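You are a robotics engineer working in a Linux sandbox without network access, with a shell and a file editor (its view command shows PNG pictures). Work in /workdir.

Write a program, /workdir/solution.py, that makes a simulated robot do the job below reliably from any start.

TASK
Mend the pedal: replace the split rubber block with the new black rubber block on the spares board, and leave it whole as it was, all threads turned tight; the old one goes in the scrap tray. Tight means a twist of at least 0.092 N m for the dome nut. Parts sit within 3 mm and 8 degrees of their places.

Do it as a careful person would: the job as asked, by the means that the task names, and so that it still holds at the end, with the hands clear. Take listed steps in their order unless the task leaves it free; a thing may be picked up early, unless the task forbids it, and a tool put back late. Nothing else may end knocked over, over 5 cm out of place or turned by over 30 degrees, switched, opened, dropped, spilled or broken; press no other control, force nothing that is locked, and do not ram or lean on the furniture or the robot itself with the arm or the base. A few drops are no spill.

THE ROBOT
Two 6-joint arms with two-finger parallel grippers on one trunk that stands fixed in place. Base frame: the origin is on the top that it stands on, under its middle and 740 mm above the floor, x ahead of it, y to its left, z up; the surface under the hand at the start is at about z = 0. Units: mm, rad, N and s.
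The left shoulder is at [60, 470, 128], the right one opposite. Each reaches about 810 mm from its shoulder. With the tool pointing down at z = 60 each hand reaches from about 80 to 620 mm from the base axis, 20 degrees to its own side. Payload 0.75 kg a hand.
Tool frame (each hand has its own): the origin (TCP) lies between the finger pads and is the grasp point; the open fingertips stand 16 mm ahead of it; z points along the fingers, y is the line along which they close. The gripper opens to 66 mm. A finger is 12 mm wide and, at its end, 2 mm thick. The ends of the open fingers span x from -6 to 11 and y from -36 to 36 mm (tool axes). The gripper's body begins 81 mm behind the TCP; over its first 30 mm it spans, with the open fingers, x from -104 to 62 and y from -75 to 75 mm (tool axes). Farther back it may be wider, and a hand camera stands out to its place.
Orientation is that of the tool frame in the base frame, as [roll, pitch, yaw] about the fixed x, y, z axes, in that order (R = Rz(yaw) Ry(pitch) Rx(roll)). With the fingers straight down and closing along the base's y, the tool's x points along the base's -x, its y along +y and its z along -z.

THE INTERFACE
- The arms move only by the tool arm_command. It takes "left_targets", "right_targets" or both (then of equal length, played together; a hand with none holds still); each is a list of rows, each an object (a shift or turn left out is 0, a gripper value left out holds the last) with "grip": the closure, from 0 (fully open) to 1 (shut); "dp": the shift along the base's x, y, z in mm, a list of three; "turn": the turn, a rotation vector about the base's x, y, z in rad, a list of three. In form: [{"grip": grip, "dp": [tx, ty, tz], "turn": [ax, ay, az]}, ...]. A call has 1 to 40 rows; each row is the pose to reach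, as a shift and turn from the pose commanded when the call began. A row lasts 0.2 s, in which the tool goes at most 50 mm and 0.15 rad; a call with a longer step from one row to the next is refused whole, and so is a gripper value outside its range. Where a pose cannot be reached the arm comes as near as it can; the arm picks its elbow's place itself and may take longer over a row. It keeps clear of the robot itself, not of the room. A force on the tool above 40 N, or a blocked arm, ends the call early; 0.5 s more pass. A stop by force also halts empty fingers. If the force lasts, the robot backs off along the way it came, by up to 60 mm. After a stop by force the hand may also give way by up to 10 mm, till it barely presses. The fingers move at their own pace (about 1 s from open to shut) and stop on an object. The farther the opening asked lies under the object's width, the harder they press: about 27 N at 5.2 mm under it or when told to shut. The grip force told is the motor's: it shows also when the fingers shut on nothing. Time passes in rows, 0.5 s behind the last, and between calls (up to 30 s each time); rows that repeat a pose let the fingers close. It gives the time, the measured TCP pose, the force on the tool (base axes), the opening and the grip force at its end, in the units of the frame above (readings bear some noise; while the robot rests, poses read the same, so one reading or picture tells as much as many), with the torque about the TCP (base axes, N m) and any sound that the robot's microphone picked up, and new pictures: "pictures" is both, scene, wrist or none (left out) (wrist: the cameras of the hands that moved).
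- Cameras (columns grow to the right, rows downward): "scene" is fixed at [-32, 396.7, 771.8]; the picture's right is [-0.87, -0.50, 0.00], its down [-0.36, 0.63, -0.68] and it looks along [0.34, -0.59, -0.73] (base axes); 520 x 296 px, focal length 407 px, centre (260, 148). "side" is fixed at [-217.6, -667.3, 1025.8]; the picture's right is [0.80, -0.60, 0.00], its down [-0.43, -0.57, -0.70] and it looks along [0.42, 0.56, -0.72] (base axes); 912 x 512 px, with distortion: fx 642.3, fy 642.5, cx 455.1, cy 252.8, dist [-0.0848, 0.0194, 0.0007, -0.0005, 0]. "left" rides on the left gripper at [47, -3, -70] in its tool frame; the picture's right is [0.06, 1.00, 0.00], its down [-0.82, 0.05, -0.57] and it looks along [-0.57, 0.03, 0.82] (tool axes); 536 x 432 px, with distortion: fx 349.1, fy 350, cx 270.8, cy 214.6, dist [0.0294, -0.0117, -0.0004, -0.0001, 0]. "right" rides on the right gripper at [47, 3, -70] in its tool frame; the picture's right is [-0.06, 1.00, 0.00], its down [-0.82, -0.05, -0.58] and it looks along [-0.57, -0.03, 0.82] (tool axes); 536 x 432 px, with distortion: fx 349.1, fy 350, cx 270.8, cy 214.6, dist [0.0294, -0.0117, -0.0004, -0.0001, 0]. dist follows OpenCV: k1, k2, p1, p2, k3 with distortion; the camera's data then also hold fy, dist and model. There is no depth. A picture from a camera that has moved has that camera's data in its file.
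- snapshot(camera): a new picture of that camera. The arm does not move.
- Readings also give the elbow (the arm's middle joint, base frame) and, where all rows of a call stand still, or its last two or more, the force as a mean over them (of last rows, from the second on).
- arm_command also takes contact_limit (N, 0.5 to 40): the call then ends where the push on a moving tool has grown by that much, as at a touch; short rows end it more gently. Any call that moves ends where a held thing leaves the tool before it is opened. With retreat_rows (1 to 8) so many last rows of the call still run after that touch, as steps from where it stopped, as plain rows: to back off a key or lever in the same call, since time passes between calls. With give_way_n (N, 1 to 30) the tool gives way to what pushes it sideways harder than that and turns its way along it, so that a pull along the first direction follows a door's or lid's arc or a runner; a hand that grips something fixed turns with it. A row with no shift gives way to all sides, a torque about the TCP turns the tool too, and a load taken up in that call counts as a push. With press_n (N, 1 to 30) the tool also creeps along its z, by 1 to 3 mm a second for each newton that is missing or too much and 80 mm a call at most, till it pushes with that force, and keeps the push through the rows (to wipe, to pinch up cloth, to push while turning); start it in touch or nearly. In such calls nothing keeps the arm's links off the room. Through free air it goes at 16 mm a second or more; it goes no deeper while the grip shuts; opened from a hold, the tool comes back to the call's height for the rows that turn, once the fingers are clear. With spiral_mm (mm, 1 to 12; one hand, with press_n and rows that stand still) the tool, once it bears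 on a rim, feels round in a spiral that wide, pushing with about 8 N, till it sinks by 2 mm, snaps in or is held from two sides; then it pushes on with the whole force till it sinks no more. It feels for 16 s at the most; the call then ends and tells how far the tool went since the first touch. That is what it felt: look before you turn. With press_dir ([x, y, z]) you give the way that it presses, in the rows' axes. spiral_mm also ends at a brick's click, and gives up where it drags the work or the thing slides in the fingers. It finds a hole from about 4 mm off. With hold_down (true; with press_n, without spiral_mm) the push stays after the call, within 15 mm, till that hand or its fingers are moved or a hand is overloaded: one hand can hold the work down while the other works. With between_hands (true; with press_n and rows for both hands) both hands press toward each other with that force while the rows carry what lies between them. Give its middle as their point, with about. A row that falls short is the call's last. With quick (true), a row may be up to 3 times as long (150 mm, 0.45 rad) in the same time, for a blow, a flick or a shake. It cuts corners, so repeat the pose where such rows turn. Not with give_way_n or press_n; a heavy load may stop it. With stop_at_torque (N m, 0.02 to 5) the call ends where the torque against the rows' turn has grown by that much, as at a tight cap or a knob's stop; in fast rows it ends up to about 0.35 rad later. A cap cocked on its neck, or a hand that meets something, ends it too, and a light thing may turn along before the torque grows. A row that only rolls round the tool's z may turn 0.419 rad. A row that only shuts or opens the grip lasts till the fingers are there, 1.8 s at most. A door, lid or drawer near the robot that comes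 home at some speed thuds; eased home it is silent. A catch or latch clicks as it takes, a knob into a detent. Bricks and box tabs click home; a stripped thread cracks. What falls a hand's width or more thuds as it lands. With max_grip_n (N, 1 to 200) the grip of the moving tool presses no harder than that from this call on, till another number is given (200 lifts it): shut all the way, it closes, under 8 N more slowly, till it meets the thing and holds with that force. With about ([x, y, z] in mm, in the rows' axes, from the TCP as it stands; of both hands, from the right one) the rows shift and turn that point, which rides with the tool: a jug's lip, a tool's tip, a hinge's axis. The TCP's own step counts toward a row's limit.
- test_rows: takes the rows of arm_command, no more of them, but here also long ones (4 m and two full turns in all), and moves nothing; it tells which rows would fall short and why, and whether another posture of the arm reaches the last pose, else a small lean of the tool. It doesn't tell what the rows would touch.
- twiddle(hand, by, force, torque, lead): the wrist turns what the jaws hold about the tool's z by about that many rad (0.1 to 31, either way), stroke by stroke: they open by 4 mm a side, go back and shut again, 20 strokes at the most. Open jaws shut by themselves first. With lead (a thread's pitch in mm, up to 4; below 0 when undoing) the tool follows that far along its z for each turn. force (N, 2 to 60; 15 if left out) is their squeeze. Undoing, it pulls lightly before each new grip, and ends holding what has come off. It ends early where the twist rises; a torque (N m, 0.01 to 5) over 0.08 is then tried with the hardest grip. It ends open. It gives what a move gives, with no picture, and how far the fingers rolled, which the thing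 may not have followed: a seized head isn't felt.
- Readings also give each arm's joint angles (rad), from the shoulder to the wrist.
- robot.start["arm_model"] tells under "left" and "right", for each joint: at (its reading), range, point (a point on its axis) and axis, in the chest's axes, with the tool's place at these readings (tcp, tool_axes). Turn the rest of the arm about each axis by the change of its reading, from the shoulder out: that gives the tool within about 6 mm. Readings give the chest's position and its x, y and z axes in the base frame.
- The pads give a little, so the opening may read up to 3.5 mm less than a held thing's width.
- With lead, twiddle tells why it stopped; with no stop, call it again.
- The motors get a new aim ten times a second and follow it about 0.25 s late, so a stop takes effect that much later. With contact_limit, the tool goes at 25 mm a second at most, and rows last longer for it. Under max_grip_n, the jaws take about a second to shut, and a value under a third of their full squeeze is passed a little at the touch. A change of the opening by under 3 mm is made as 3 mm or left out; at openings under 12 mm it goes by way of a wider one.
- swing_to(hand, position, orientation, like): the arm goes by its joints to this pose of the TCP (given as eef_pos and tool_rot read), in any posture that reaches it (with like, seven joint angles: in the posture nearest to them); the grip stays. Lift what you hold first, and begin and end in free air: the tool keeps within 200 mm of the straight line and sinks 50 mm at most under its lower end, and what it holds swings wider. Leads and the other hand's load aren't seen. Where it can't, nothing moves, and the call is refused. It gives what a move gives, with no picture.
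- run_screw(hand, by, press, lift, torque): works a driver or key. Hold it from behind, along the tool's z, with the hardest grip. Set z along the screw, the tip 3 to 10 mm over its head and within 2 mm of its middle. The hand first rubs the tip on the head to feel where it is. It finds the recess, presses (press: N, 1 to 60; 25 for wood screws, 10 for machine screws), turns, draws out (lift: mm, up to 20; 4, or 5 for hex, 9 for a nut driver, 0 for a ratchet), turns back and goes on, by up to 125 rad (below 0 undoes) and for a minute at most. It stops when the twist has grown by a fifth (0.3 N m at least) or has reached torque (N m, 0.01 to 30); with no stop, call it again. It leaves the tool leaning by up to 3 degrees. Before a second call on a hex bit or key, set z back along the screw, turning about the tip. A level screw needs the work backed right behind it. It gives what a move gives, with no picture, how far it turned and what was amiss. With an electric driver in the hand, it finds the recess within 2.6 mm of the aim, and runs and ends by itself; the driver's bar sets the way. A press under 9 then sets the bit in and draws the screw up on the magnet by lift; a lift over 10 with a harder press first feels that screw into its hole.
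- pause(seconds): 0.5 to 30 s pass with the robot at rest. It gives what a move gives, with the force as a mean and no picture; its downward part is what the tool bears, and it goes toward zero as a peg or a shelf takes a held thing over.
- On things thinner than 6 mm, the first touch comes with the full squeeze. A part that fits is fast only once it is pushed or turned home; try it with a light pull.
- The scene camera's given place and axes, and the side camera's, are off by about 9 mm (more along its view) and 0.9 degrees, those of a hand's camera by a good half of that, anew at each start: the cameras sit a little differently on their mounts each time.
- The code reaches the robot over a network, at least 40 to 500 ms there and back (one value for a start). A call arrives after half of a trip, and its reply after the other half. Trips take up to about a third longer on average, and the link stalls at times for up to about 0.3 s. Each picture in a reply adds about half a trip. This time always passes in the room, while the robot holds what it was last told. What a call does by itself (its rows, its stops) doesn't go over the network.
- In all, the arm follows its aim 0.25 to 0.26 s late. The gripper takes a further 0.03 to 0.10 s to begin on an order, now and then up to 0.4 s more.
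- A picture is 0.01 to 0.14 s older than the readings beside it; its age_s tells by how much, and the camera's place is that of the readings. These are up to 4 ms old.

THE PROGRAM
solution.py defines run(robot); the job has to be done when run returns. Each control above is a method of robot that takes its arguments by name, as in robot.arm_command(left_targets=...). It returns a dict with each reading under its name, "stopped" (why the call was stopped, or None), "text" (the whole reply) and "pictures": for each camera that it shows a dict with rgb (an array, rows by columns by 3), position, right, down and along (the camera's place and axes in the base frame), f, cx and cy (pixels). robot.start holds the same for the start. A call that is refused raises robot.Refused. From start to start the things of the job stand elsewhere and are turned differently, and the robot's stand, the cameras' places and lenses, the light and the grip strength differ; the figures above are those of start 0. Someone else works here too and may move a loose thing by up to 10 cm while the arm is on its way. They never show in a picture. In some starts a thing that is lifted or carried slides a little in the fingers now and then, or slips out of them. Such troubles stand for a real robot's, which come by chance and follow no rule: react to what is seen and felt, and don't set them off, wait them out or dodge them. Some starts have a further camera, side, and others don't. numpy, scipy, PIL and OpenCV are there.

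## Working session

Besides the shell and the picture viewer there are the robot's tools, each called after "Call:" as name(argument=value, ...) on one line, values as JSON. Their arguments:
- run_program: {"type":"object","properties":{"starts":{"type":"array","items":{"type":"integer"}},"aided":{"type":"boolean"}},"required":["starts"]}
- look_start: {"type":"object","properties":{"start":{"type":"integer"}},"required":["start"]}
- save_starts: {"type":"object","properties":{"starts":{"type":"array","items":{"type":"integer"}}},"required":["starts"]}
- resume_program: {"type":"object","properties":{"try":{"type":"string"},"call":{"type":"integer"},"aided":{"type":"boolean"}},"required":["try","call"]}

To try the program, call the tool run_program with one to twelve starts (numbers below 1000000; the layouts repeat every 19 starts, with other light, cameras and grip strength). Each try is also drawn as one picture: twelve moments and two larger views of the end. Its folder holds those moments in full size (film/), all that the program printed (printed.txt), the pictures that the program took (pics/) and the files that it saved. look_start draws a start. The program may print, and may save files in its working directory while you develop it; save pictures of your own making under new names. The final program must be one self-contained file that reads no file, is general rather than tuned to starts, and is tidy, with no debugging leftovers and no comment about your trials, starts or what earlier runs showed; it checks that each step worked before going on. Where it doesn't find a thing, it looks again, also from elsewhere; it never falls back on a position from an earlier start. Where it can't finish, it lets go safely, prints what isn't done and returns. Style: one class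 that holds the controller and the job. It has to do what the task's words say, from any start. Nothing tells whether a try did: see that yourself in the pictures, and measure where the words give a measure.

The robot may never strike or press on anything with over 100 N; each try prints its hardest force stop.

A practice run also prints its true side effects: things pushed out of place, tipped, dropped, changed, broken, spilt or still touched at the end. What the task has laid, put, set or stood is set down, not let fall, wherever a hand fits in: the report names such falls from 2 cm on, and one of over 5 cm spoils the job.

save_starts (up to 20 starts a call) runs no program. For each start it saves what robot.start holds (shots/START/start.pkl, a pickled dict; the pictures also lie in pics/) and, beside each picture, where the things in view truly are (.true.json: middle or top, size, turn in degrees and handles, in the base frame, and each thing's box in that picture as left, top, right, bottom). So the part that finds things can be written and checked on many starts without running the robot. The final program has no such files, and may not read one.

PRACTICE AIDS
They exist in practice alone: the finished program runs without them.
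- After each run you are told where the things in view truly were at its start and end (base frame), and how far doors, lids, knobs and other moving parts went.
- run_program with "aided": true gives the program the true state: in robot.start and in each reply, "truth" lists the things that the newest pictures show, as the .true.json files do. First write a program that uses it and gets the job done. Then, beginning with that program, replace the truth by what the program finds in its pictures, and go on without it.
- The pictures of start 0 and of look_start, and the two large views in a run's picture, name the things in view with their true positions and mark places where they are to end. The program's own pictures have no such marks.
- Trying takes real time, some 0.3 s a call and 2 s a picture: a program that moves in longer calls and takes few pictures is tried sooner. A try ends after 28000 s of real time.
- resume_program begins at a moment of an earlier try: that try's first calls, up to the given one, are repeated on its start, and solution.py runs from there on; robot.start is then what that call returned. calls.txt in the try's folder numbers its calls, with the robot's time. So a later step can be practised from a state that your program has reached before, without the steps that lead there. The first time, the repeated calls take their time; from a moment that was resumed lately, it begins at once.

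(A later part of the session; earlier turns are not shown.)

Call:
run_program(starts=[7017,7016,8001,8002,8003,8004,8005,8006,8007,8008,8009,8010])

```text
start 7017: the program ran to its end; ended at 1052 s after 487 calls; force stops 0; side effects: none; picture: runs/068_start7017/film.png
truly, at the start (base frame, mm): pedal holder middle [216.0, 8.0, 67.0], turned -81.0 degrees; black rubber block middle [211.0, 42.0, 88.0], turned -81.0 degrees; black rubber block middle [276.0, 128.0, 45.0], turned 3.0 degrees; pedal end plate middle [216.0, 8.0, 126.0], turned -81.0 degrees; dome nut middle [211.0, 42.0, 132.0], turned -81.0 degrees; dome nut middle [221.0, -25.0, 132.0], turned -81.0 degrees; split rubber block middle [221.0, -25.0, 88.0], turned -81.0 degrees; scrap tray top [252.0, -182.0, 4.0], turned -79.0 degrees; scrap tray middle [252.0, -182.0, 15.0], turned -79.0 degrees; spares board middle [258.0, 212.0, 16.0], turned -99.0 degrees; pedal leaflet middle [552.0, 41.0, 133.0], turned -93.0 degrees; folded blue shorts middle [361.0, -460.0, 24.0], turned -89.0 degrees
truly, at the end (base frame, mm): pedal holder middle [216.0, 8.0, 67.0], turned -81.0 degrees; black rubber block middle [211.0, 42.0, 88.0], turned -81.0 degrees; black rubber block middle [221.0, -25.0, 88.0], turned 9.0 degrees; pedal end plate middle [216.0, 8.0, 126.0], turned -81.0 degrees; dome nut middle [211.0, 42.0, 132.0], turned 104.0 degrees; dome nut middle [221.0, -25.0, 132.0], turned -77.0 degrees; split rubber block middle [252.0, -184.0, 37.0], turned -124.0 degrees; scrap tray top [252.0, -182.0, 4.0], turned -79.0 degrees; folded orange t-shirt middle [360.0, 457.0, 31.0], turned -89.0 degrees; folded blue shorts middle [361.0, -460.0, 24.0], turned -89.0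 degrees; folded blue shorts middle [367.0, -454.0, 8.0], turned -91.0 degrees; folded orange t-shirt middle [368.0, 462.0, 10.0], turned -91.0 degrees; spares board middle [258.0, 212.0, 16.0], turned -99.0 degrees; scrap tray middle [252.0, -182.0, 15.0], turned -79.0 degrees; blue shorts middle [622.0, 416.0, 34.0], its own corners (two of the hem, then the upper outer ends) [[573.0, 425.0, 1.0], [580.0, 306.0, 1.0], [688.0, 294.0, 4.0], [714.0, 443.0, 3.0]], the middle of its top edge [642.0, 338.0, 1.0], 18% lying open; orange t-shirt middle [634.0, -355.0, 35.0], its own corners (two of the hem, then the upper outer ends) [[553.0, -350.0, 2.0], [629.0, -332.0, 1.0], [650.0, -453.0, 1.0], [573.0, -282.0, 3.0]], the middle of its top edge [726.0, -407.0, 2.0], 17% lying open
The second dome nut is tight at about 0.17 N m.
The first dome nut is tight at about 0.24 N m.
The pedal is mended.

start 7016: the program ran to its end; ended at 847 s after 505 calls; force stops 0; side effects: none; picture: runs/068_start7016/film.png
truly, at the start (base frame, mm): pedal holder middle [361.0, 63.0, 67.0], turned -105.0 degrees; black rubber block middle [369.0, 96.0, 88.0], turned -105.0 degrees; black rubber block middle [224.0, 13.0, 33.0], turned 48.0 degrees; pedal end plate middle [361.0, 63.0, 126.0], turned -105.0 degrees; dome nut middle [369.0, 96.0, 132.0], turned -105.0 degrees; dome nut middle [352.0, 30.0, 132.0], turned -105.0 degrees; split rubber block middle [352.0, 30.0, 88.0], turned -105.0 degrees; scrap tray top [293.0, -118.0, 4.0], turned -74.0 degrees; scrap tray middle [293.0, -118.0, 15.0], turned -74.0 degrees; spares board middle [264.0, 261.0, 16.0], turned -84.0 degrees; pedal leaflet middle [545.0, 76.0, 133.0], turned -89.0 degrees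; folded blue shorts middle [361.0, -410.0, 24.0], turned -89.0 degrees; folded blue shorts middle [367.0, -404.0, 8.0], turned -91.0 degrees
truly, at the end (base frame, mm): pedal holder middle [360.0, 63.0, 67.0], turned -105.0 degrees; black rubber block middle [369.0, 95.0, 88.0], turned -106.0 degrees; black rubber block middle [350.0, 31.0, 88.0], turned -16.0 degrees; pedal end plate middle [360.0, 63.0, 126.0], turned -106.0 degrees; dome nut middle [369.0, 95.0, 132.0], turned -39.0 degrees; dome nut middle [351.0, 30.0, 132.0], turned -103.0 degrees; split rubber block middle [285.0, -90.0, 37.0], turned -29.0 degrees; scrap tray top [293.0, -118.0, 4.0], turned -74.0 degrees; folded blue shorts middle [361.0, -410.0, 24.0], turned -89.0 degrees; folded orange t-shirt middle [359.0, 507.0, 31.0], turned -89.0 degrees; folded blue shorts middle [367.0, -404.0, 8.0], turned -91.0 degrees; folded orange t-shirt middle [368.0, 512.0, 10.0], turned -91.0 degrees; spares board middle [264.0, 261.0, 16.0], turned -84.0 degrees; scrap tray middle [293.0, -118.0, 15.0], turned -74.0 degrees; blue shorts middle [622.0, 467.0, 34.0], its own corners (two of the hem, then the upper outer ends) [[573.0, 475.0, 1.0], [580.0, 356.0, 1.0], [687.0, 345.0, 4.0], [713.0, 493.0, 3.0]], the middle of its top edge [642.0, 388.0, 1.0], 18% lying open; orange t-shirt middle [634.0, -305.0, 35.0], its own corners (two of the hem, then the upper outer ends) [[553.0, -300.0, 2.0], [629.0, -282.0, 1.0], [650.0, -403.0, 1.0], [573.0, -232.0, 3.0]], the middle of its top edge [726.0, -357.0, 2.0], 17% lying open
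The second dome nut is tight at about 0.18 N m.
The first dome nut is tight at about 0.19 N m.
The pedal is mended.

start 8001: the program ran to its end; ended at 973 s after 513 calls; force stops 0; side effects: none; picture: runs/068_start8001/film.png
truly, at the start (base frame, mm): pedal holder middle [347.0, -36.0, 67.0], turned -113.0 degrees; black rubber block middle [360.0, -4.0, 88.0], turned -113.0 degrees; black rubber block middle [226.0, 148.0, 45.0], turned 156.0 degrees; pedal end plate middle [347.0, -36.0, 126.0], turned -113.0 degrees; dome nut middle [360.0, -4.0, 132.0], turned -113.0 degrees; dome nut middle [334.0, -67.0, 132.0], turned -113.0 degrees; split rubber block middle [334.0, -67.0, 88.0], turned -113.0 degrees; scrap tray top [257.0, -227.0, 4.0], turned -101.0 degrees; spares board middle [259.0, 160.0, 16.0], turned -95.0 degrees; scrap tray middle [257.0, -227.0, 15.0], turned -101.0 degrees; pedal leaflet middle [550.0, -23.0, 133.0], turned -90.0 degrees; folded orange t-shirt middle [359.0, 407.0, 31.0], turned -89.0 degrees; folded blue shorts middle [361.0, -510.0, 24.0], turned -89.0 degrees; folded blue shorts middle [367.0, -504.0, 8.0], turned -91.0 degrees; folded orange t-shirt middle [368.0, 412.0, 10.0], turned -91.0 degrees
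truly, at the end (base frame, mm): pedal holder middle [347.0, -36.0, 67.0], turned -113.0 degrees; black rubber block middle [360.0, -4.0, 88.0], turned -113.0 degrees; black rubber block middle [334.0, -67.0, 88.0], turned 158.0 degrees; pedal end plate middle [347.0, -36.0, 126.0], turned -114.0 degrees; dome nut middle [360.0, -4.0, 132.0], turned 179.0 degrees; dome nut middle [334.0, -67.0, 132.0], turned -124.0 degrees; split rubber block middle [258.0, -226.0, 37.0], turned -146.0 degrees; scrap tray top [257.0, -227.0, 4.0], turned -101.0 degrees; folded orange t-shirt middle [359.0, 407.0, 31.0], turned -89.0 degrees; folded blue shorts middle [361.0, -510.0, 24.0], turned -89.0 degrees; folded orange t-shirt middle [368.0, 412.0, 10.0], turned -91.0 degrees; folded blue shorts middle [367.0, -504.0, 8.0], turned -91.0 degrees; scrap tray middle [257.0, -227.0, 15.0], turned -101.0 degrees; spares board middle [259.0, 160.0, 16.0], turned -95.0 degrees; orange t-shirt middle [634.0, -405.0, 35.0], its own corners (two of the hem, then the upper outer ends) [[554.0, -400.0, 2.0], [629.0, -382.0, 1.0], [651.0, -503.0, 1.0], [573.0, -332.0, 3.0]], the middle of its top edge [726.0, -457.0, 2.0], 17% lying open; blue shorts middle [622.0, 367.0, 34.0], its own corners (two of the hem, then the upper outer ends) [[573.0, 375.0, 1.0], [580.0, 256.0, 1.0], [687.0, 245.0, 4.0], [713.0, 393.0, 3.0]], the middle of its top edge [642.0, 288.0, 1.0], 18% lying open
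The second dome nut is tight at about 0.17 N m.
The first dome nut is tight at about 0.16 N m.
The pedal is mended.

start 8002: the program ran to its end; ended at 929 s after 514 calls; force stops 0; side effects: none; picture: runs/068_start8002/film.png
truly, at the start (base frame, mm): pedal holder middle [337.0, 12.0, 67.0], turned -89.0 degrees; black rubber block middle [336.0, 46.0, 88.0], turned -89.0 degrees; black rubber block middle [207.0, 70.0, 33.0], turned -92.0 degrees; pedal end plate middle [337.0, 12.0, 126.0], turned -89.0 degrees; dome nut middle [336.0, 46.0, 132.0], turned -89.0 degrees; dome nut middle [337.0, -22.0, 132.0], turned -89.0 degrees; split rubber block middle [337.0, -22.0, 88.0], turned -89.0 degrees; scrap tray top [250.0, -177.0, 4.0], turned -121.0 degrees; scrap tray middle [250.0, -177.0, 15.0], turned -121.0 degrees; spares board middle [248.0, 197.0, 16.0], turned -83.0 degrees; pedal leaflet middle [541.0, 5.0, 133.0], turned -91.0 degrees; folded blue shorts middle [361.0, -460.0, 24.0], turned -89.0 degrees; folded blue shorts middle [367.0, -454.0, 8.0], turned -91.0 degrees; orange t-shirt middle [634.0, -355.0, 35.0], its own corners (two of the hem, then the upper outer ends) [[553.0, -350.0, 2.0], [629.0, -332.0, 1.0], [650.0, -453.0, 1.0], [573.0, -282.0, 3.0]], the middle of its top edge [726.0, -407.0, 2.0], 17% lying open
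truly, at the end (base frame, mm): pedal holder middle [337.0, 12.0, 67.0], turned -89.0 degrees; black rubber block middle [336.0, 46.0, 88.0], turned -90.0 degrees; black rubber block middle [336.0, -23.0, 88.0], turned -90.0 degrees; pedal end plate middle [337.0, 12.0, 126.0], turned -90.0 degrees; dome nut middle [336.0, 46.0, 132.0], turned 151.0 degrees; dome nut middle [337.0, -22.0, 132.0], turned -101.0 degrees; split rubber block middle [249.0, -176.0, 37.0], turned -166.0 degrees; scrap tray top [250.0, -177.0, 4.0], turned -121.0 degrees; folded orange t-shirt middle [360.0, 457.0, 31.0], turned -89.0 degrees; folded blue shorts middle [361.0, -460.0, 24.0], turned -89.0 degrees; folded blue shorts middle [367.0, -454.0, 8.0], turned -91.0 degrees; folded orange t-shirt middle [368.0, 462.0, 10.0], turned -91.0 degrees; spares board middle [248.0, 197.0, 16.0], turned -83.0 degrees; scrap tray middle [250.0, -177.0, 15.0], turned -121.0 degrees; orange t-shirt middle [634.0, -355.0, 35.0], its own corners (two of the hem, then the upper outer ends) [[553.0, -350.0, 2.0], [629.0, -332.0, 1.0], [650.0, -453.0, 1.0], [573.0, -282.0, 3.0]], the middle of its top edge [726.0, -407.0, 2.0], 17% lying open; blue shorts middle [622.0, 416.0, 34.0], its own corners (two of the hem, then the upper outer ends) [[573.0, 425.0, 1.0], [580.0, 306.0, 1.0], [688.0, 294.0, 4.0], [714.0, 443.0, 3.0]], the middle of its top edge [642.0, 338.0, 1.0], 18% lying open
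The second dome nut is tight at about 0.21 N m.
The first dome nut is tight at about 0.20 N m.
The pedal is mended.

start 8003: the program ran to its end; ended at 885 s after 488 calls; force stops 0; side effects: none; picture: runs/068_start8003/film.png
truly, at the start (base frame, mm): pedal holder middle [243.0, 34.0, 67.0], turned -91.0 degrees; black rubber block middle [243.0, 68.0, 88.0], turned -91.0 degrees; black rubber block middle [364.0, 129.0, 33.0], turned 45.0 degrees; pedal end plate middle [243.0, 34.0, 126.0], turned -91.0 degrees; dome nut middle [243.0, 68.0, 132.0], turned -91.0 degrees; dome nut middle [242.0, 0.0, 132.0], turned -91.0 degrees; split rubber block middle [242.0, 0.0, 88.0], turned -91.0 degrees; scrap tray top [290.0, -138.0, 4.0], turned -80.0 degrees; scrap tray middle [290.0, -138.0, 15.0], turned -80.0 degrees; spares board middle [243.0, 216.0, 16.0], turned -83.0 degrees; pedal leaflet middle [538.0, -9.0, 133.0], turned -82.0 degrees; folded orange t-shirt middle [360.0, 457.0, 31.0], turned -89.0 degrees; folded orange t-shirt middle [368.0, 462.0, 10.0], turned -91.0 degrees; folded blue shorts middle [361.0, -460.0, 24.0], turned -89.0 degrees; folded blue shorts middle [367.0, -454.0, 8.0], turned -91.0 degrees
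truly, at the end (base frame, mm): pedal holder middle [243.0, 34.0, 67.0], turned -90.0 degrees; black rubber block middle [243.0, 68.0, 88.0], turned -90.0 degrees; black rubber block middle [243.0, 0.0, 88.0], turned 89.0 degrees; pedal end plate middle [242.0, 35.0, 126.0], turned -90.0 degrees; dome nut middle [243.0, 68.0, 132.0], turned -147.0 degrees; dome nut middle [243.0, 0.0, 132.0], turned -84.0 degrees; split rubber block middle [290.0, -140.0, 37.0], turned -126.0 degrees; scrap tray top [290.0, -138.0, 4.0], turned -80.0 degrees; folded blue shorts middle [361.0, -460.0, 24.0], turned -89.0 degrees; folded orange t-shirt middle [360.0, 457.0, 31.0], turned -89.0 degrees; folded blue shorts middle [367.0, -454.0, 8.0], turned -91.0 degrees; folded orange t-shirt middle [368.0, 462.0, 10.0], turned -91.0 degrees; spares board middle [243.0, 216.0, 16.0], turned -83.0 degrees; scrap tray middle [290.0, -138.0, 15.0], turned -80.0 degrees; orange t-shirt middle [634.0, -355.0, 35.0], its own corners (two of the hem, then the upper outer ends) [[553.0, -350.0, 2.0], [629.0, -332.0, 1.0], [650.0, -453.0, 1.0], [573.0, -282.0, 3.0]], the middle of its top edge [726.0, -407.0, 2.0], 17% lying open; blue shorts middle [622.0, 416.0, 34.0], its own corners (two of the hem, then the upper outer ends) [[573.0, 425.0, 1.0], [580.0, 306.0, 1.0], [688.0, 294.0, 4.0], [714.0, 443.0, 3.0]], the middle of its top edge [642.0, 338.0, 1.0], 18% lying open
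Trouble: the right arm was stopped: stopped in row 9 (right hand): the held thing left the tool; the commanded pose is now the measured one.
The second dome nut is tight at about 0.19 N m.
The first dome nut is tight at about 0.18 N m.
The pedal is mended.

start 8004: the program ran to its end; ended at 1074 s after 618 calls; force stops 0; side effects: none; picture: runs/068_start8004/film.png
truly, at the start (base frame, mm): pedal holder middle [361.0, 63.0, 67.0], turned -105.0 degrees; black rubber block middle [369.0, 95.0, 88.0], turned -105.0 degrees; black rubber block middle [224.0, 13.0, 33.0], turned 48.0 degrees; pedal end plate middle [361.0, 63.0, 126.0], turned -105.0 degrees; dome nut middle [369.0, 95.0, 132.0], turned -105.0 degrees; dome nut middle [352.0, 30.0, 132.0], turned -105.0 degrees; split rubber block middle [352.0, 30.0, 88.0], turned -105.0 degrees; scrap tray top [293.0, -118.0, 4.0], turned -74.0 degrees; scrap tray middle [293.0, -118.0, 15.0], turned -74.0 degrees; spares board middle [264.0, 261.0, 16.0], turned -84.0 degrees; pedal leaflet middle [545.0, 75.0, 133.0], turned -89.0 degrees; folded blue shorts middle [361.0, -410.0, 24.0], turned -89.0 degrees; folded blue shorts middle [367.0, -404.0, 8.0], turned -91.0 degrees; folded orange t-shirt middle [360.0, 507.0, 31.0], turned -89.0 degrees
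truly, at the end (base frame, mm): pedal holder middle [360.0, 62.0, 67.0], turned -105.0 degrees; black rubber block middle [369.0, 95.0, 88.0], turned -105.0 degrees; black rubber block middle [351.0, 30.0, 88.0], turned -15.0 degrees; pedal end plate middle [361.0, 62.0, 126.0], turned -105.0 degrees; dome nut middle [369.0, 95.0, 132.0], turned 74.0 degrees; dome nut middle [352.0, 29.0, 132.0], turned -53.0 degrees; split rubber block middle [288.0, -92.0, 37.0], turned -29.0 degrees; scrap tray top [293.0, -118.0, 4.0], turned -74.0 degrees; folded blue shorts middle [361.0, -410.0, 24.0], turned -89.0 degrees; folded orange t-shirt middle [360.0, 507.0, 31.0], turned -89.0 degrees; folded blue shorts middle [367.0, -404.0, 8.0], turned -91.0 degrees; folded orange t-shirt middle [368.0, 512.0, 10.0], turned -91.0 degrees; spares board middle [263.0, 261.0, 16.0], turned -84.0 degrees; scrap tray middle [293.0, -118.0, 15.0], turned -74.0 degrees; blue shorts middle [622.0, 466.0, 34.0], its own corners (two of the hem, then the upper outer ends) [[573.0, 475.0, 1.0], [580.0, 356.0, 1.0], [688.0, 344.0, 4.0], [714.0, 493.0, 3.0]], the middle of its top edge [642.0, 388.0, 1.0], 18% lying open; orange t-shirt middle [634.0, -305.0, 35.0], its own corners (two of the hem, then the upper outer ends) [[553.0, -300.0, 2.0], [629.0, -282.0, 1.0], [650.0, -403.0, 1.0], [573.0, -232.0, 3.0]], the middle of its top edge [726.0, -357.0, 2.0], 17% lying open
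Trouble: the left arm was stopped: stopped in row 27 (left hand): the held thing left the tool; the commanded pose is now the measured one.
Trouble: the left arm was stopped: stopped in row 16 (left hand): the held thing left the tool; the commanded pose is now the measured one.
Trouble: something is in the end plate's way.
Trouble: something is in the end plate's way.
The second dome nut is tight at about 0.25 N m.
The first dome nut is tight at about 0.26 N m.
The pedal is mended.

start 8005: the program ran to its end; ended at 1097 s after 506 calls; force stops 0; side effects: none; picture: runs/068_start8005/film.png
truly, at the start (base frame, mm): pedal holder middle [216.0, 8.0, 67.0], turned -81.0 degrees; black rubber block middle [211.0, 42.0, 88.0], turned -81.0 degrees; black rubber block middle [276.0, 128.0, 45.0], turned 3.0 degrees; pedal end plate middle [216.0, 8.0, 126.0], turned -81.0 degrees; dome nut middle [211.0, 42.0, 132.0], turned -81.0 degrees; dome nut middle [221.0, -25.0, 132.0], turned -81.0 degrees; split rubber block middle [221.0, -25.0, 88.0], turned -81.0 degrees; scrap tray top [252.0, -182.0, 4.0], turned -79.0 degrees; spares board middle [258.0, 212.0, 16.0], turned -99.0 degrees; scrap tray middle [252.0, -182.0, 15.0], turned -79.0 degrees; pedal leaflet middle [552.0, 41.0, 133.0], turned -93.0 degrees
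truly, at the end (base frame, mm): pedal holder middle [216.0, 8.0, 67.0], turned -81.0 degrees; black rubber block middle [211.0, 42.0, 88.0], turned -81.0 degrees; black rubber block middle [221.0, -25.0, 88.0], turned 8.0 degrees; pedal end plate middle [216.0, 8.0, 126.0], turned -81.0 degrees; dome nut middle [211.0, 42.0, 132.0], turned -145.0 degrees; dome nut middle [221.0, -25.0, 132.0], turned -146.0 degrees; split rubber block middle [251.0, -184.0, 37.0], turned -124.0 degrees; scrap tray top [253.0, -182.0, 4.0], turned -79.0 degrees; folded blue shorts middle [361.0, -460.0, 24.0], turned -89.0 degrees; folded orange t-shirt middle [360.0, 457.0, 31.0], turned -89.0 degrees; folded blue shorts middle [367.0, -454.0, 8.0], turned -91.0 degrees; folded orange t-shirt middle [368.0, 462.0, 10.0], turned -91.0 degrees; spares board middle [258.0, 212.0, 16.0], turned -99.0 degrees; scrap tray middle [253.0, -182.0, 15.0], turned -79.0 degrees; blue shorts middle [622.0, 416.0, 34.0], its own corners (two of the hem, then the upper outer ends) [[573.0, 425.0, 1.0], [580.0, 306.0, 1.0], [688.0, 294.0, 4.0], [714.0, 443.0, 3.0]], the middle of its top edge [642.0, 338.0, 1.0], 18% lying open; orange t-shirt middle [634.0, -355.0, 35.0], its own corners (two of the hem, then the upper outer ends) [[553.0, -350.0, 2.0], [629.0, -332.0, 1.0], [650.0, -453.0, 1.0], [573.0, -282.0, 3.0]], the middle of its top edge [726.0, -407.0, 2.0], 17% lying open
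The second dome nut is tight at about 0.26 N m.
The first dome nut is tight at about 0.24 N m.
The pedal is mended.

start 8006: the program ran to its end; ended at 983 s after 474 calls; force stops 0; side effects: none; picture: runs/068_start8006/film.png
truly, at the start (base frame, mm): pedal holder middle [163.0, 112.0, 67.0], turned -67.0 degrees; black rubber block middle [150.0, 143.0, 88.0], turned -67.0 degrees; black rubber block middle [326.0, 92.0, 33.0], turned -75.0 degrees; pedal end plate middle [163.0, 112.0, 126.0], turned -67.0 degrees; dome nut middle [150.0, 143.0, 132.0], turned -67.0 degrees; dome nut middle [177.0, 80.0, 132.0], turned -67.0 degrees; split rubber block middle [177.0, 80.0, 88.0], turned -67.0 degrees; scrap tray top [262.0, -76.0, 4.0], turned -108.0 degrees; spares board middle [247.0, 327.0, 16.0], turned -93.0 degrees; folded blue shorts middle [361.0, -360.0, 24.0], turned -89.0 degrees; folded blue shorts middle [367.0, -354.0, 8.0], turned -91.0 degrees; pedal leaflet middle [525.0, 108.0, 133.0], turned -74.0 degrees; folded orange t-shirt middle [360.0, 557.0, 31.0], turned -89.0 degrees; folded orange t-shirt middle [368.0, 562.0, 10.0], turned -91.0 degrees; blue shorts middle [622.0, 516.0, 34.0], its own corners (two of the hem, then the upper outer ends) [[573.0, 525.0, 1.0], [580.0, 406.0, 1.0], [688.0, 394.0, 4.0], [714.0, 543.0, 3.0]], the middle of its top edge [642.0, 438.0, 1.0], 18% lying open
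truly, at the end (base frame, mm): pedal holder middle [163.0, 112.0, 67.0], turned -67.0 degrees; black rubber block middle [150.0, 143.0, 88.0], turned -67.0 degrees; black rubber block middle [176.0, 80.0, 88.0], turned -67.0 degrees; pedal end plate middle [163.0, 113.0, 127.0], turned -68.0 degrees; dome nut middle [150.0, 143.0, 132.0], turned 141.0 degrees; dome nut middle [177.0, 81.0, 132.0], turned 59.0 degrees; split rubber block middle [267.0, -53.0, 37.0], turned 27.0 degrees; scrap tray top [262.0, -76.0, 4.0], turned -108.0 degrees; folded blue shorts middle [361.0, -360.0, 24.0], turned -89.0 degrees; spares board middle [247.0, 327.0, 16.0], turned -93.0 degrees; folded blue shorts middle [367.0, -354.0, 8.0], turned -91.0 degrees; folded orange t-shirt middle [360.0, 557.0, 31.0], turned -89.0 degrees; folded orange t-shirt middle [368.0, 562.0, 10.0], turned -91.0 degrees; pedal leaflet middle [525.0, 108.0, 133.0], turned -74.0 degrees; scrap tray middle [262.0, -76.0, 15.0], turned -108.0 degrees; blue shorts middle [622.0, 516.0, 34.0], its own corners (two of the hem, then the upper outer ends) [[573.0, 525.0, 1.0], [580.0, 406.0, 1.0], [688.0, 394.0, 4.0], [714.0, 543.0, 3.0]], the middle of its top edge [642.0, 438.0, 1.0], 18% lying open
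The second dome nut is tight at about 0.22 N m.
The first dome nut is tight at about 0.15 N m.
The pedal is mended.

start 8007: the program ran to its end; ended at 1070 s after 620 calls; force stops 0; side effects: none; picture: runs/068_start8007/film.png
truly, at the start (base frame, mm): pedal holder middle [341.0, 18.0, 67.0], turned -91.0 degrees; black rubber block middle [342.0, 52.0, 88.0], turned -91.0 degrees; black rubber block middle [266.0, 161.0, 45.0], turned -133.0 degrees; pedal end plate middle [341.0, 18.0, 126.0], turned -91.0 degrees; dome nut middle [342.0, 52.0, 132.0], turned -91.0 degrees; dome nut middle [340.0, -16.0, 132.0], turned -91.0 degrees; split rubber block middle [340.0, -16.0, 88.0], turned -91.0 degrees; scrap tray top [253.0, -176.0, 4.0], turned -105.0 degrees; scrap tray middle [253.0, -176.0, 15.0], turned -105.0 degrees; spares board middle [264.0, 209.0, 16.0], turned -87.0 degrees; pedal leaflet middle [530.0, 22.0, 133.0], turned -94.0 degrees; folded blue shorts middle [361.0, -460.0, 24.0], turned -89.0 degrees; folded orange t-shirt middle [360.0, 457.0, 31.0], turned -89.0 degrees; folded blue shorts middle [367.0, -454.0, 8.0], turned -91.0 degrees
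truly, at the end (base frame, mm): pedal holder middle [341.0, 18.0, 67.0], turned -91.0 degrees; black rubber block middle [342.0, 52.0, 88.0], turned -91.0 degrees; black rubber block middle [341.0, -17.0, 88.0], turned 88.0 degrees; pedal end plate middle [341.0, 17.0, 126.0], turned -91.0 degrees; dome nut middle [342.0, 52.0, 132.0], turned -65.0 degrees; dome nut middle [340.0, -16.0, 132.0], turned 178.0 degrees; split rubber block middle [252.0, -175.0, 37.0], turned 29.0 degrees; scrap tray top [253.0, -176.0, 4.0], turned -105.0 degrees; folded orange t-shirt middle [360.0, 457.0, 31.0], turned -89.0 degrees; folded blue shorts middle [361.0, -460.0, 24.0], turned -89.0 degrees; folded blue shorts middle [367.0, -454.0, 8.0], turned -91.0 degrees; folded orange t-shirt middle [368.0, 462.0, 10.0], turned -91.0 degrees; spares board middle [264.0, 209.0, 16.0], turned -87.0 degrees; scrap tray middle [253.0, -176.0, 15.0], turned -105.0 degrees; blue shorts middle [622.0, 416.0, 34.0], its own corners (two of the hem, then the upper outer ends) [[573.0, 425.0, 1.0], [580.0, 306.0, 1.0], [688.0, 294.0, 4.0], [714.0, 443.0, 3.0]], the middle of its top edge [642.0, 338.0, 1.0], 18% lying open; orange t-shirt middle [634.0, -355.0, 35.0], its own corners (two of the hem, then the upper outer ends) [[553.0, -350.0, 2.0], [629.0, -332.0, 1.0], [650.0, -453.0, 1.0], [573.0, -282.0, 3.0]], the middle of its top edge [726.0, -407.0, 2.0], 17% lying open
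The second dome nut is tight at about 0.15 N m.
The first dome nut is tight at about 0.16 N m.
The pedal is mended.

start 8008: the program ran to its end; ended at 786 s after 475 calls; force stops 0; side effects: none; picture: runs/068_start8008/film.png
truly, at the start (base frame, mm): pedal holder middle [261.0, 62.0, 67.0], turned -103.0 degrees; black rubber block middle [269.0, 95.0, 88.0], turned -103.0 degrees; black rubber block middle [331.0, 283.0, 33.0], turned -12.0 degrees; pedal end plate middle [261.0, 62.0, 126.0], turned -103.0 degrees; dome nut middle [269.0, 95.0, 132.0], turned -103.0 degrees; dome nut middle [254.0, 29.0, 132.0], turned -103.0 degrees; split rubber block middle [254.0, 29.0, 88.0], turned -103.0 degrees; scrap tray top [226.0, -121.0, 4.0], turned -73.0 degrees; scrap tray middle [226.0, -121.0, 15.0], turned -73.0 degrees; pedal leaflet middle [494.0, 109.0, 133.0], turned -89.0 degrees; spares board middle [208.0, 262.0, 16.0], turned -92.0 degrees; folded orange t-shirt middle [309.0, 507.0, 31.0], turned -89.0 degrees; folded orange t-shirt middle [318.0, 512.0, 10.0], turned -91.0 degrees; folded blue shorts middle [311.0, -410.0, 24.0], turned -89.0 degrees; folded blue shorts middle [317.0, -404.0, 8.0], turned -91.0 degrees; blue shorts middle [572.0, 467.0, 34.0], its own corners (two of the hem, then the upper outer ends) [[523.0, 475.0, 1.0], [530.0, 356.0, 1.0], [637.0, 345.0, 4.0], [663.0, 493.0, 3.0]], the middle of its top edge [592.0, 388.0, 1.0], 18% lying open
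truly, at the end (base frame, mm): pedal holder middle [261.0, 62.0, 67.0], turned -103.0 degrees; black rubber block middle [269.0, 95.0, 88.0], turned -103.0 degrees; black rubber block middle [254.0, 30.0, 88.0], turned -102.0 degrees; pedal end plate middle [261.0, 63.0, 127.0], turned -104.0 degrees; dome nut middle [269.0, 95.0, 132.0], turned 105.0 degrees; dome nut middle [254.0, 29.0, 132.0], turned -13.0 degrees; split rubber block middle [219.0, -93.0, 37.0], turned -73.0 degrees; scrap tray top [226.0, -121.0, 4.0], turned -73.0 degrees; folded blue shorts middle [311.0, -410.0, 24.0], turned -89.0 degrees; folded orange t-shirt middle [309.0, 507.0, 31.0], turned -89.0 degrees; folded blue shorts middle [317.0, -404.0, 8.0], turned -91.0 degrees; folded orange t-shirt middle [318.0, 512.0, 10.0], turned -91.0 degrees; spares board middle [208.0, 262.0, 16.0], turned -92.0 degrees; blue shorts middle [572.0, 467.0, 34.0], its own corners (two of the hem, then the upper outer ends) [[523.0, 475.0, 1.0], [530.0, 356.0, 1.0], [637.0, 345.0, 4.0], [663.0, 493.0, 3.0]], the middle of its top edge [592.0, 388.0, 1.0], 18% lying open; scrap tray middle [226.0, -121.0, 15.0], turned -73.0 degrees; orange t-shirt middle [584.0, -305.0, 35.0], its own corners (two of the hem, then the upper outer ends) [[503.0, -300.0, 2.0], [579.0, -282.0, 1.0], [600.0, -403.0, 1.0], [523.0, -232.0, 3.0]], the middle of its top edge [676.0, -357.0, 2.0], 17% lying open
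The second dome nut is tight at about 0.20 N m.
The first dome nut is tight at about 0.16 N m.
The pedal is mended.

start 8009: the program ran to its end; ended at 1005 s after 473 calls; force stops 0; side effects: none; picture: runs/068_start8009/film.png
truly, at the start (base frame, mm): pedal holder middle [165.0, 61.0, 67.0], turned -79.0 degrees; black rubber block middle [159.0, 95.0, 88.0], turned -79.0 degrees; black rubber block middle [108.0, 241.0, 12.0], turned 179.0 degrees; pedal end plate middle [165.0, 61.0, 126.0], turned -79.0 degrees; dome nut middle [159.0, 95.0, 132.0], turned -79.0 degrees; dome nut middle [172.0, 28.0, 132.0], turned -79.0 degrees; split rubber block middle [172.0, 28.0, 88.0], turned -79.0 degrees; scrap tray top [229.0, -129.0, 4.0], turned -77.0 degrees; folded blue shorts middle [311.0, -410.0, 24.0], turned -89.0 degrees; folded blue shorts middle [317.0, -404.0, 8.0], turned -91.0 degrees; spares board middle [232.0, 257.0, 16.0], turned -100.0 degrees; folded orange t-shirt middle [310.0, 507.0, 31.0], turned -89.0 degrees; folded orange t-shirt middle [318.0, 512.0, 10.0], turned -91.0 degrees; pedal leaflet middle [487.0, 69.0, 133.0], turned -83.0 degrees; orange t-shirt middle [584.0, -305.0, 35.0], its own corners (two of the hem, then the upper outer ends) [[503.0, -300.0, 2.0], [579.0, -282.0, 1.0], [600.0, -403.0, 1.0], [523.0, -232.0, 3.0]], the middle of its top edge [676.0, -357.0, 2.0], 17% lying open; blue shorts middle [572.0, 466.0, 34.0], its own corners (two of the hem, then the upper outer ends) [[523.0, 475.0, 1.0], [530.0, 356.0, 1.0], [638.0, 344.0, 4.0], [664.0, 493.0, 3.0]], the middle of its top edge [592.0, 388.0, 1.0], 18% lying open
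truly, at the end (base frame, mm): pedal holder middle [165.0, 61.0, 67.0], turned -79.0 degrees; black rubber block middle [159.0, 95.0, 88.0], turned -79.0 degrees; black rubber block middle [171.0, 28.0, 88.0], turned 10.0 degrees; pedal end plate middle [165.0, 62.0, 127.0], turned -80.0 degrees; dome nut middle [159.0, 95.0, 132.0], turned -50.0 degrees; dome nut middle [171.0, 28.0, 132.0], turned 117.0 degrees; split rubber block middle [229.0, -129.0, 37.0], turned -123.0 degrees; scrap tray top [229.0, -128.0, 4.0], turned -77.0 degrees; folded blue shorts middle [311.0, -410.0, 24.0], turned -89.0 degrees; folded orange t-shirt middle [310.0, 507.0, 31.0], turned -89.0 degrees; folded blue shorts middle [317.0, -404.0, 8.0], turned -91.0 degrees; folded orange t-shirt middle [318.0, 512.0, 10.0], turned -91.0 degrees; spares board middle [232.0, 257.0, 16.0], turned -100.0 degrees; blue shorts middle [572.0, 466.0, 34.0], its own corners (two of the hem, then the upper outer ends) [[523.0, 475.0, 1.0], [530.0, 356.0, 1.0], [638.0, 344.0, 4.0], [664.0, 493.0, 3.0]], the middle of its top edge [592.0, 388.0, 1.0], 18% lying open; scrap tray middle [229.0, -128.0, 15.0], turned -77.0 degrees; orange t-shirt middle [584.0, -305.0, 35.0], its own corners (two of the hem, then the upper outer ends) [[503.0, -300.0, 2.0], [579.0, -282.0, 1.0], [600.0, -403.0, 1.0], [523.0, -232.0, 3.0]], the middle of its top edge [676.0, -357.0, 2.0], 17% lying open
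The second dome nut is tight at about 0.18 N m.
The first dome nut is tight at about 0.17 N m.
The pedal is mended.

start 8010: the program ran to its end; ended at 990 s after 570 calls; force stops 0; side effects: none; picture: runs/068_start8010/film.png
truly, at the start (base frame, mm): pedal holder middle [131.0, 74.0, 67.0], turned -76.0 degrees; black rubber block middle [122.0, 107.0, 88.0], turned -76.0 degrees; black rubber block middle [224.0, 114.0, 12.0], turned -12.0 degrees; pedal end plate middle [131.0, 74.0, 126.0], turned -76.0 degrees; dome nut middle [122.0, 107.0, 132.0], turned -76.0 degrees; dome nut middle [139.0, 41.0, 132.0], turned -76.0 degrees; split rubber block middle [139.0, 41.0, 88.0], turned -76.0 degrees; scrap tray top [219.0, -108.0, 4.0], turned -76.0 degrees; spares board middle [246.0, 258.0, 16.0], turned -91.0 degrees; folded blue shorts middle [311.0, -410.0, 24.0], turned -89.0 degrees; pedal leaflet middle [475.0, 98.0, 133.0], turned -94.0 degrees; folded blue shorts middle [317.0, -404.0, 8.0], turned -91.0 degrees; folded orange t-shirt middle [310.0, 507.0, 31.0], turned -89.0 degrees; folded orange t-shirt middle [318.0, 512.0, 10.0], turned -91.0 degrees; blue shorts middle [572.0, 466.0, 34.0], its own corners (two of the hem, then the upper outer ends) [[523.0, 475.0, 1.0], [530.0, 356.0, 1.0], [638.0, 344.0, 4.0], [664.0, 493.0, 3.0]], the middle of its top edge [592.0, 388.0, 1.0], 18% lying open; orange t-shirt middle [584.0, -305.0, 35.0], its own corners (two of the hem, then the upper outer ends) [[503.0, -300.0, 2.0], [579.0, -282.0, 1.0], [600.0, -403.0, 1.0], [523.0, -232.0, 3.0]], the middle of its top edge [676.0, -357.0, 2.0], 17% lying open
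truly, at the end (base frame, mm): pedal holder middle [131.0, 74.0, 67.0], turned -76.0 degrees; black rubber block middle [122.0, 107.0, 88.0], turned -76.0 degrees; black rubber block middle [139.0, 42.0, 88.0], turned 104.0 degrees; pedal end plate middle [131.0, 74.0, 126.0], turned -76.0 degrees; dome nut middle [122.0, 107.0, 132.0], turned 50.0 degrees; dome nut middle [139.0, 41.0, 132.0], turned 106.0 degrees; split rubber block middle [218.0, -108.0, 37.0], turned -121.0 degrees; scrap tray top [219.0, -108.0, 4.0], turned -76.0 degrees; folded blue shorts middle [311.0, -410.0, 24.0], turned -89.0 degrees; folded orange t-shirt middle [310.0, 507.0, 31.0], turned -89.0 degrees; folded blue shorts middle [317.0, -404.0, 8.0], turned -91.0 degrees; folded orange t-shirt middle [318.0, 512.0, 10.0], turned -91.0 degrees; spares board middle [246.0, 258.0, 16.0], turned -91.0 degrees; blue shorts middle [572.0, 466.0, 34.0], its own corners (two of the hem, then the upper outer ends) [[523.0, 475.0, 1.0], [530.0, 356.0, 1.0], [638.0, 344.0, 4.0], [664.0, 493.0, 3.0]], the middle of its top edge [592.0, 388.0, 1.0], 18% lying open; orange t-shirt middle [584.0, -305.0, 35.0], its own corners (two of the hem, then the upper outer ends) [[503.0, -300.0, 2.0], [579.0, -282.0, 1.0], [600.0, -403.0, 1.0], [523.0, -232.0, 3.0]], the middle of its top edge [676.0, -357.0, 2.0], 17% lying open; pedal leaflet middle [475.0, 98.0, 133.0], turned -94.0 degrees
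Trouble: the left arm was stopped: stopped in row 9 (left hand): the held thing left the tool; the commanded pose is now the measured one.
The second dome nut is tight at about 0.21 N m.
The first dome nut is tight at about 0.27 N m.
The pedal is mended.
```

```bash
cd /workdir; cmp solution.py my/final.py && echo same; python -c "import ast;ast.parse(open('solution.py').read());print('parses')"; wc -l solution.py; grep -nE "open\(|np\.load|pickle|imread|imwrite|truth|\.save" solution.py | head; ls runs | tail -14; for d in runs/068_*; do echo "== $d"; tail -n 4 $d/printed.txt; done
```

```text
same
parses
1758 solution.py
067_start7023
067_start7024
068_start7016
068_start7017
068_start8001
068_start8002
068_start8003
068_start8004
068_start8005
068_start8006
068_start8007
068_start8008
068_start8009
068_start8010
== runs/068_start7016
The second dome nut is tight at about 0.18 N m.
The first dome nut is tight at about 0.19 N m.
The pedal is mended.
== runs/068_start7017
The second dome nut is tight at about 0.17 N m.
The first dome nut is tight at about 0.24 N m.
The pedal is mended.
== runs/068_start8001
The second dome nut is tight at about 0.17 N m.
The first dome nut is tight at about 0.16 N m.
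The pedal is mended.
== runs/068_start8002
The second dome nut is tight at about 0.21 N m.
The first dome nut is tight at about 0.20 N m.
The pedal is mended.
== runs/068_start8003
Trouble: the right arm was stopped: stopped in row 9 (right hand): the held thing left the tool; the commanded pose is now the measured one.
The second dome nut is tight at about 0.19 N m.
The first dome nut is tight at about 0.18 N m.
The pedal is mended.
== runs/068_start8004
Trouble: something is in the end plate's way.
The second dome nut is tight at about 0.25 N m.
The first dome nut is tight at about 0.26 N m.
The pedal is mended.
== runs/068_start8005
The second dome nut is tight at about 0.26 N m.
The first dome nut is tight at about 0.24 N m.
The pedal is mended.
== runs/068_start8006
The second dome nut is tight at about 0.22 N m.
The first dome nut is tight at about 0.15 N m.
The pedal is mended.
== runs/068_start8007
The second dome nut is tight at about 0.15 N m.
The first dome nut is tight at about 0.16 N m.
The pedal is mended.
== runs/068_start8008
The second dome nut is tight at about 0.20 N m.
The first dome nut is tight at about 0.16 N m.
The pedal is mended.
== runs/068_start8009
The second dome nut is tight at about 0.18 N m.
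The first dome nut is tight at about 0.17 N m.
The pedal is mended.
== runs/068_start8010
Trouble: the left arm was stopped: stopped in row 9 (left hand): the held thing left the tool; the commanded pose is now the measured one.
The second dome nut is tight at about 0.21 N m.
The first dome nut is tight at about 0.27 N m.
The pedal is mended.
```

View /workdir/runs/068_start8004/film.png

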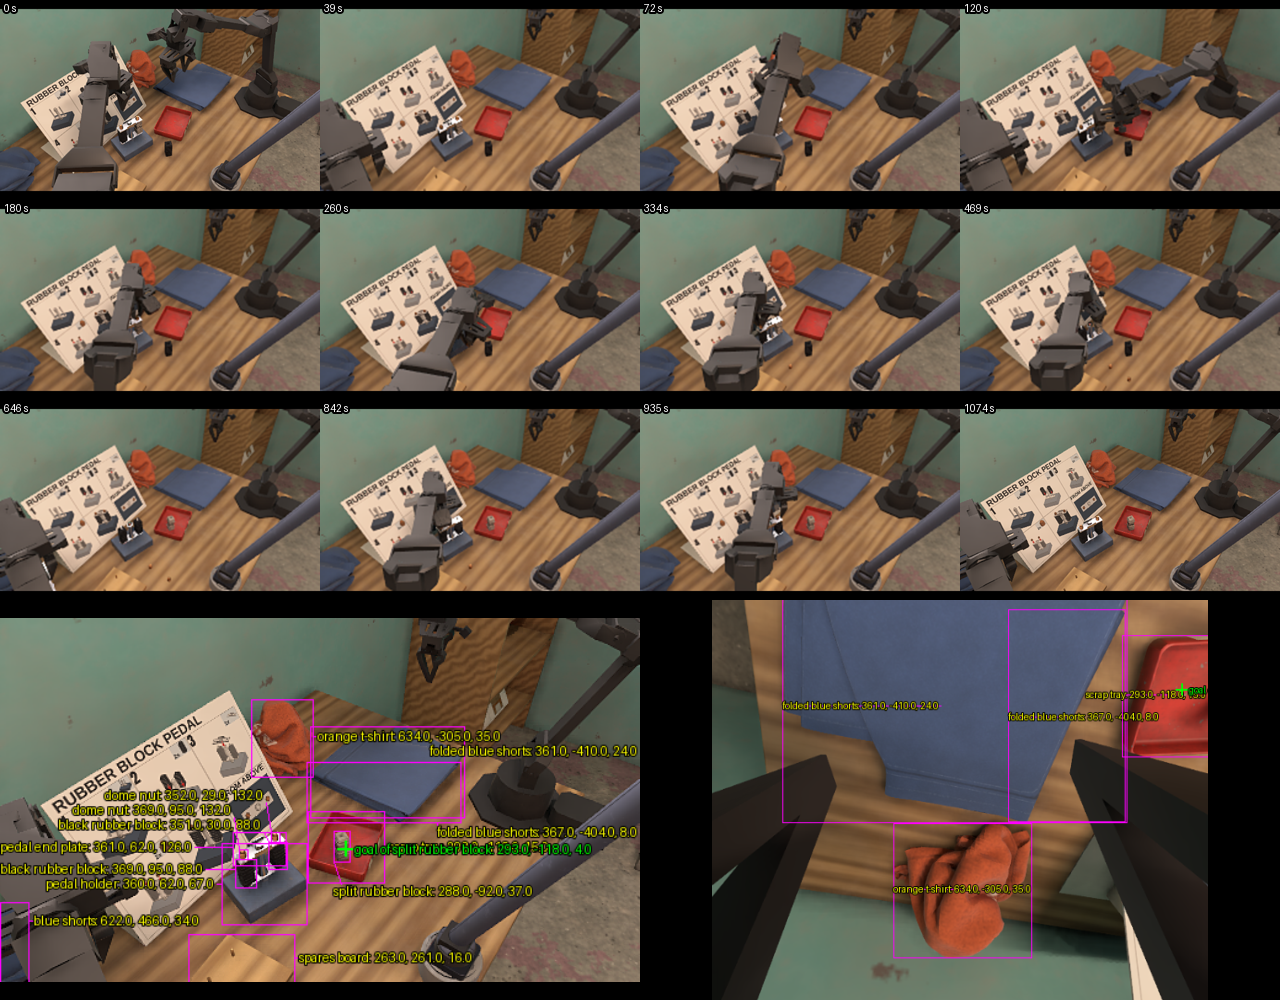

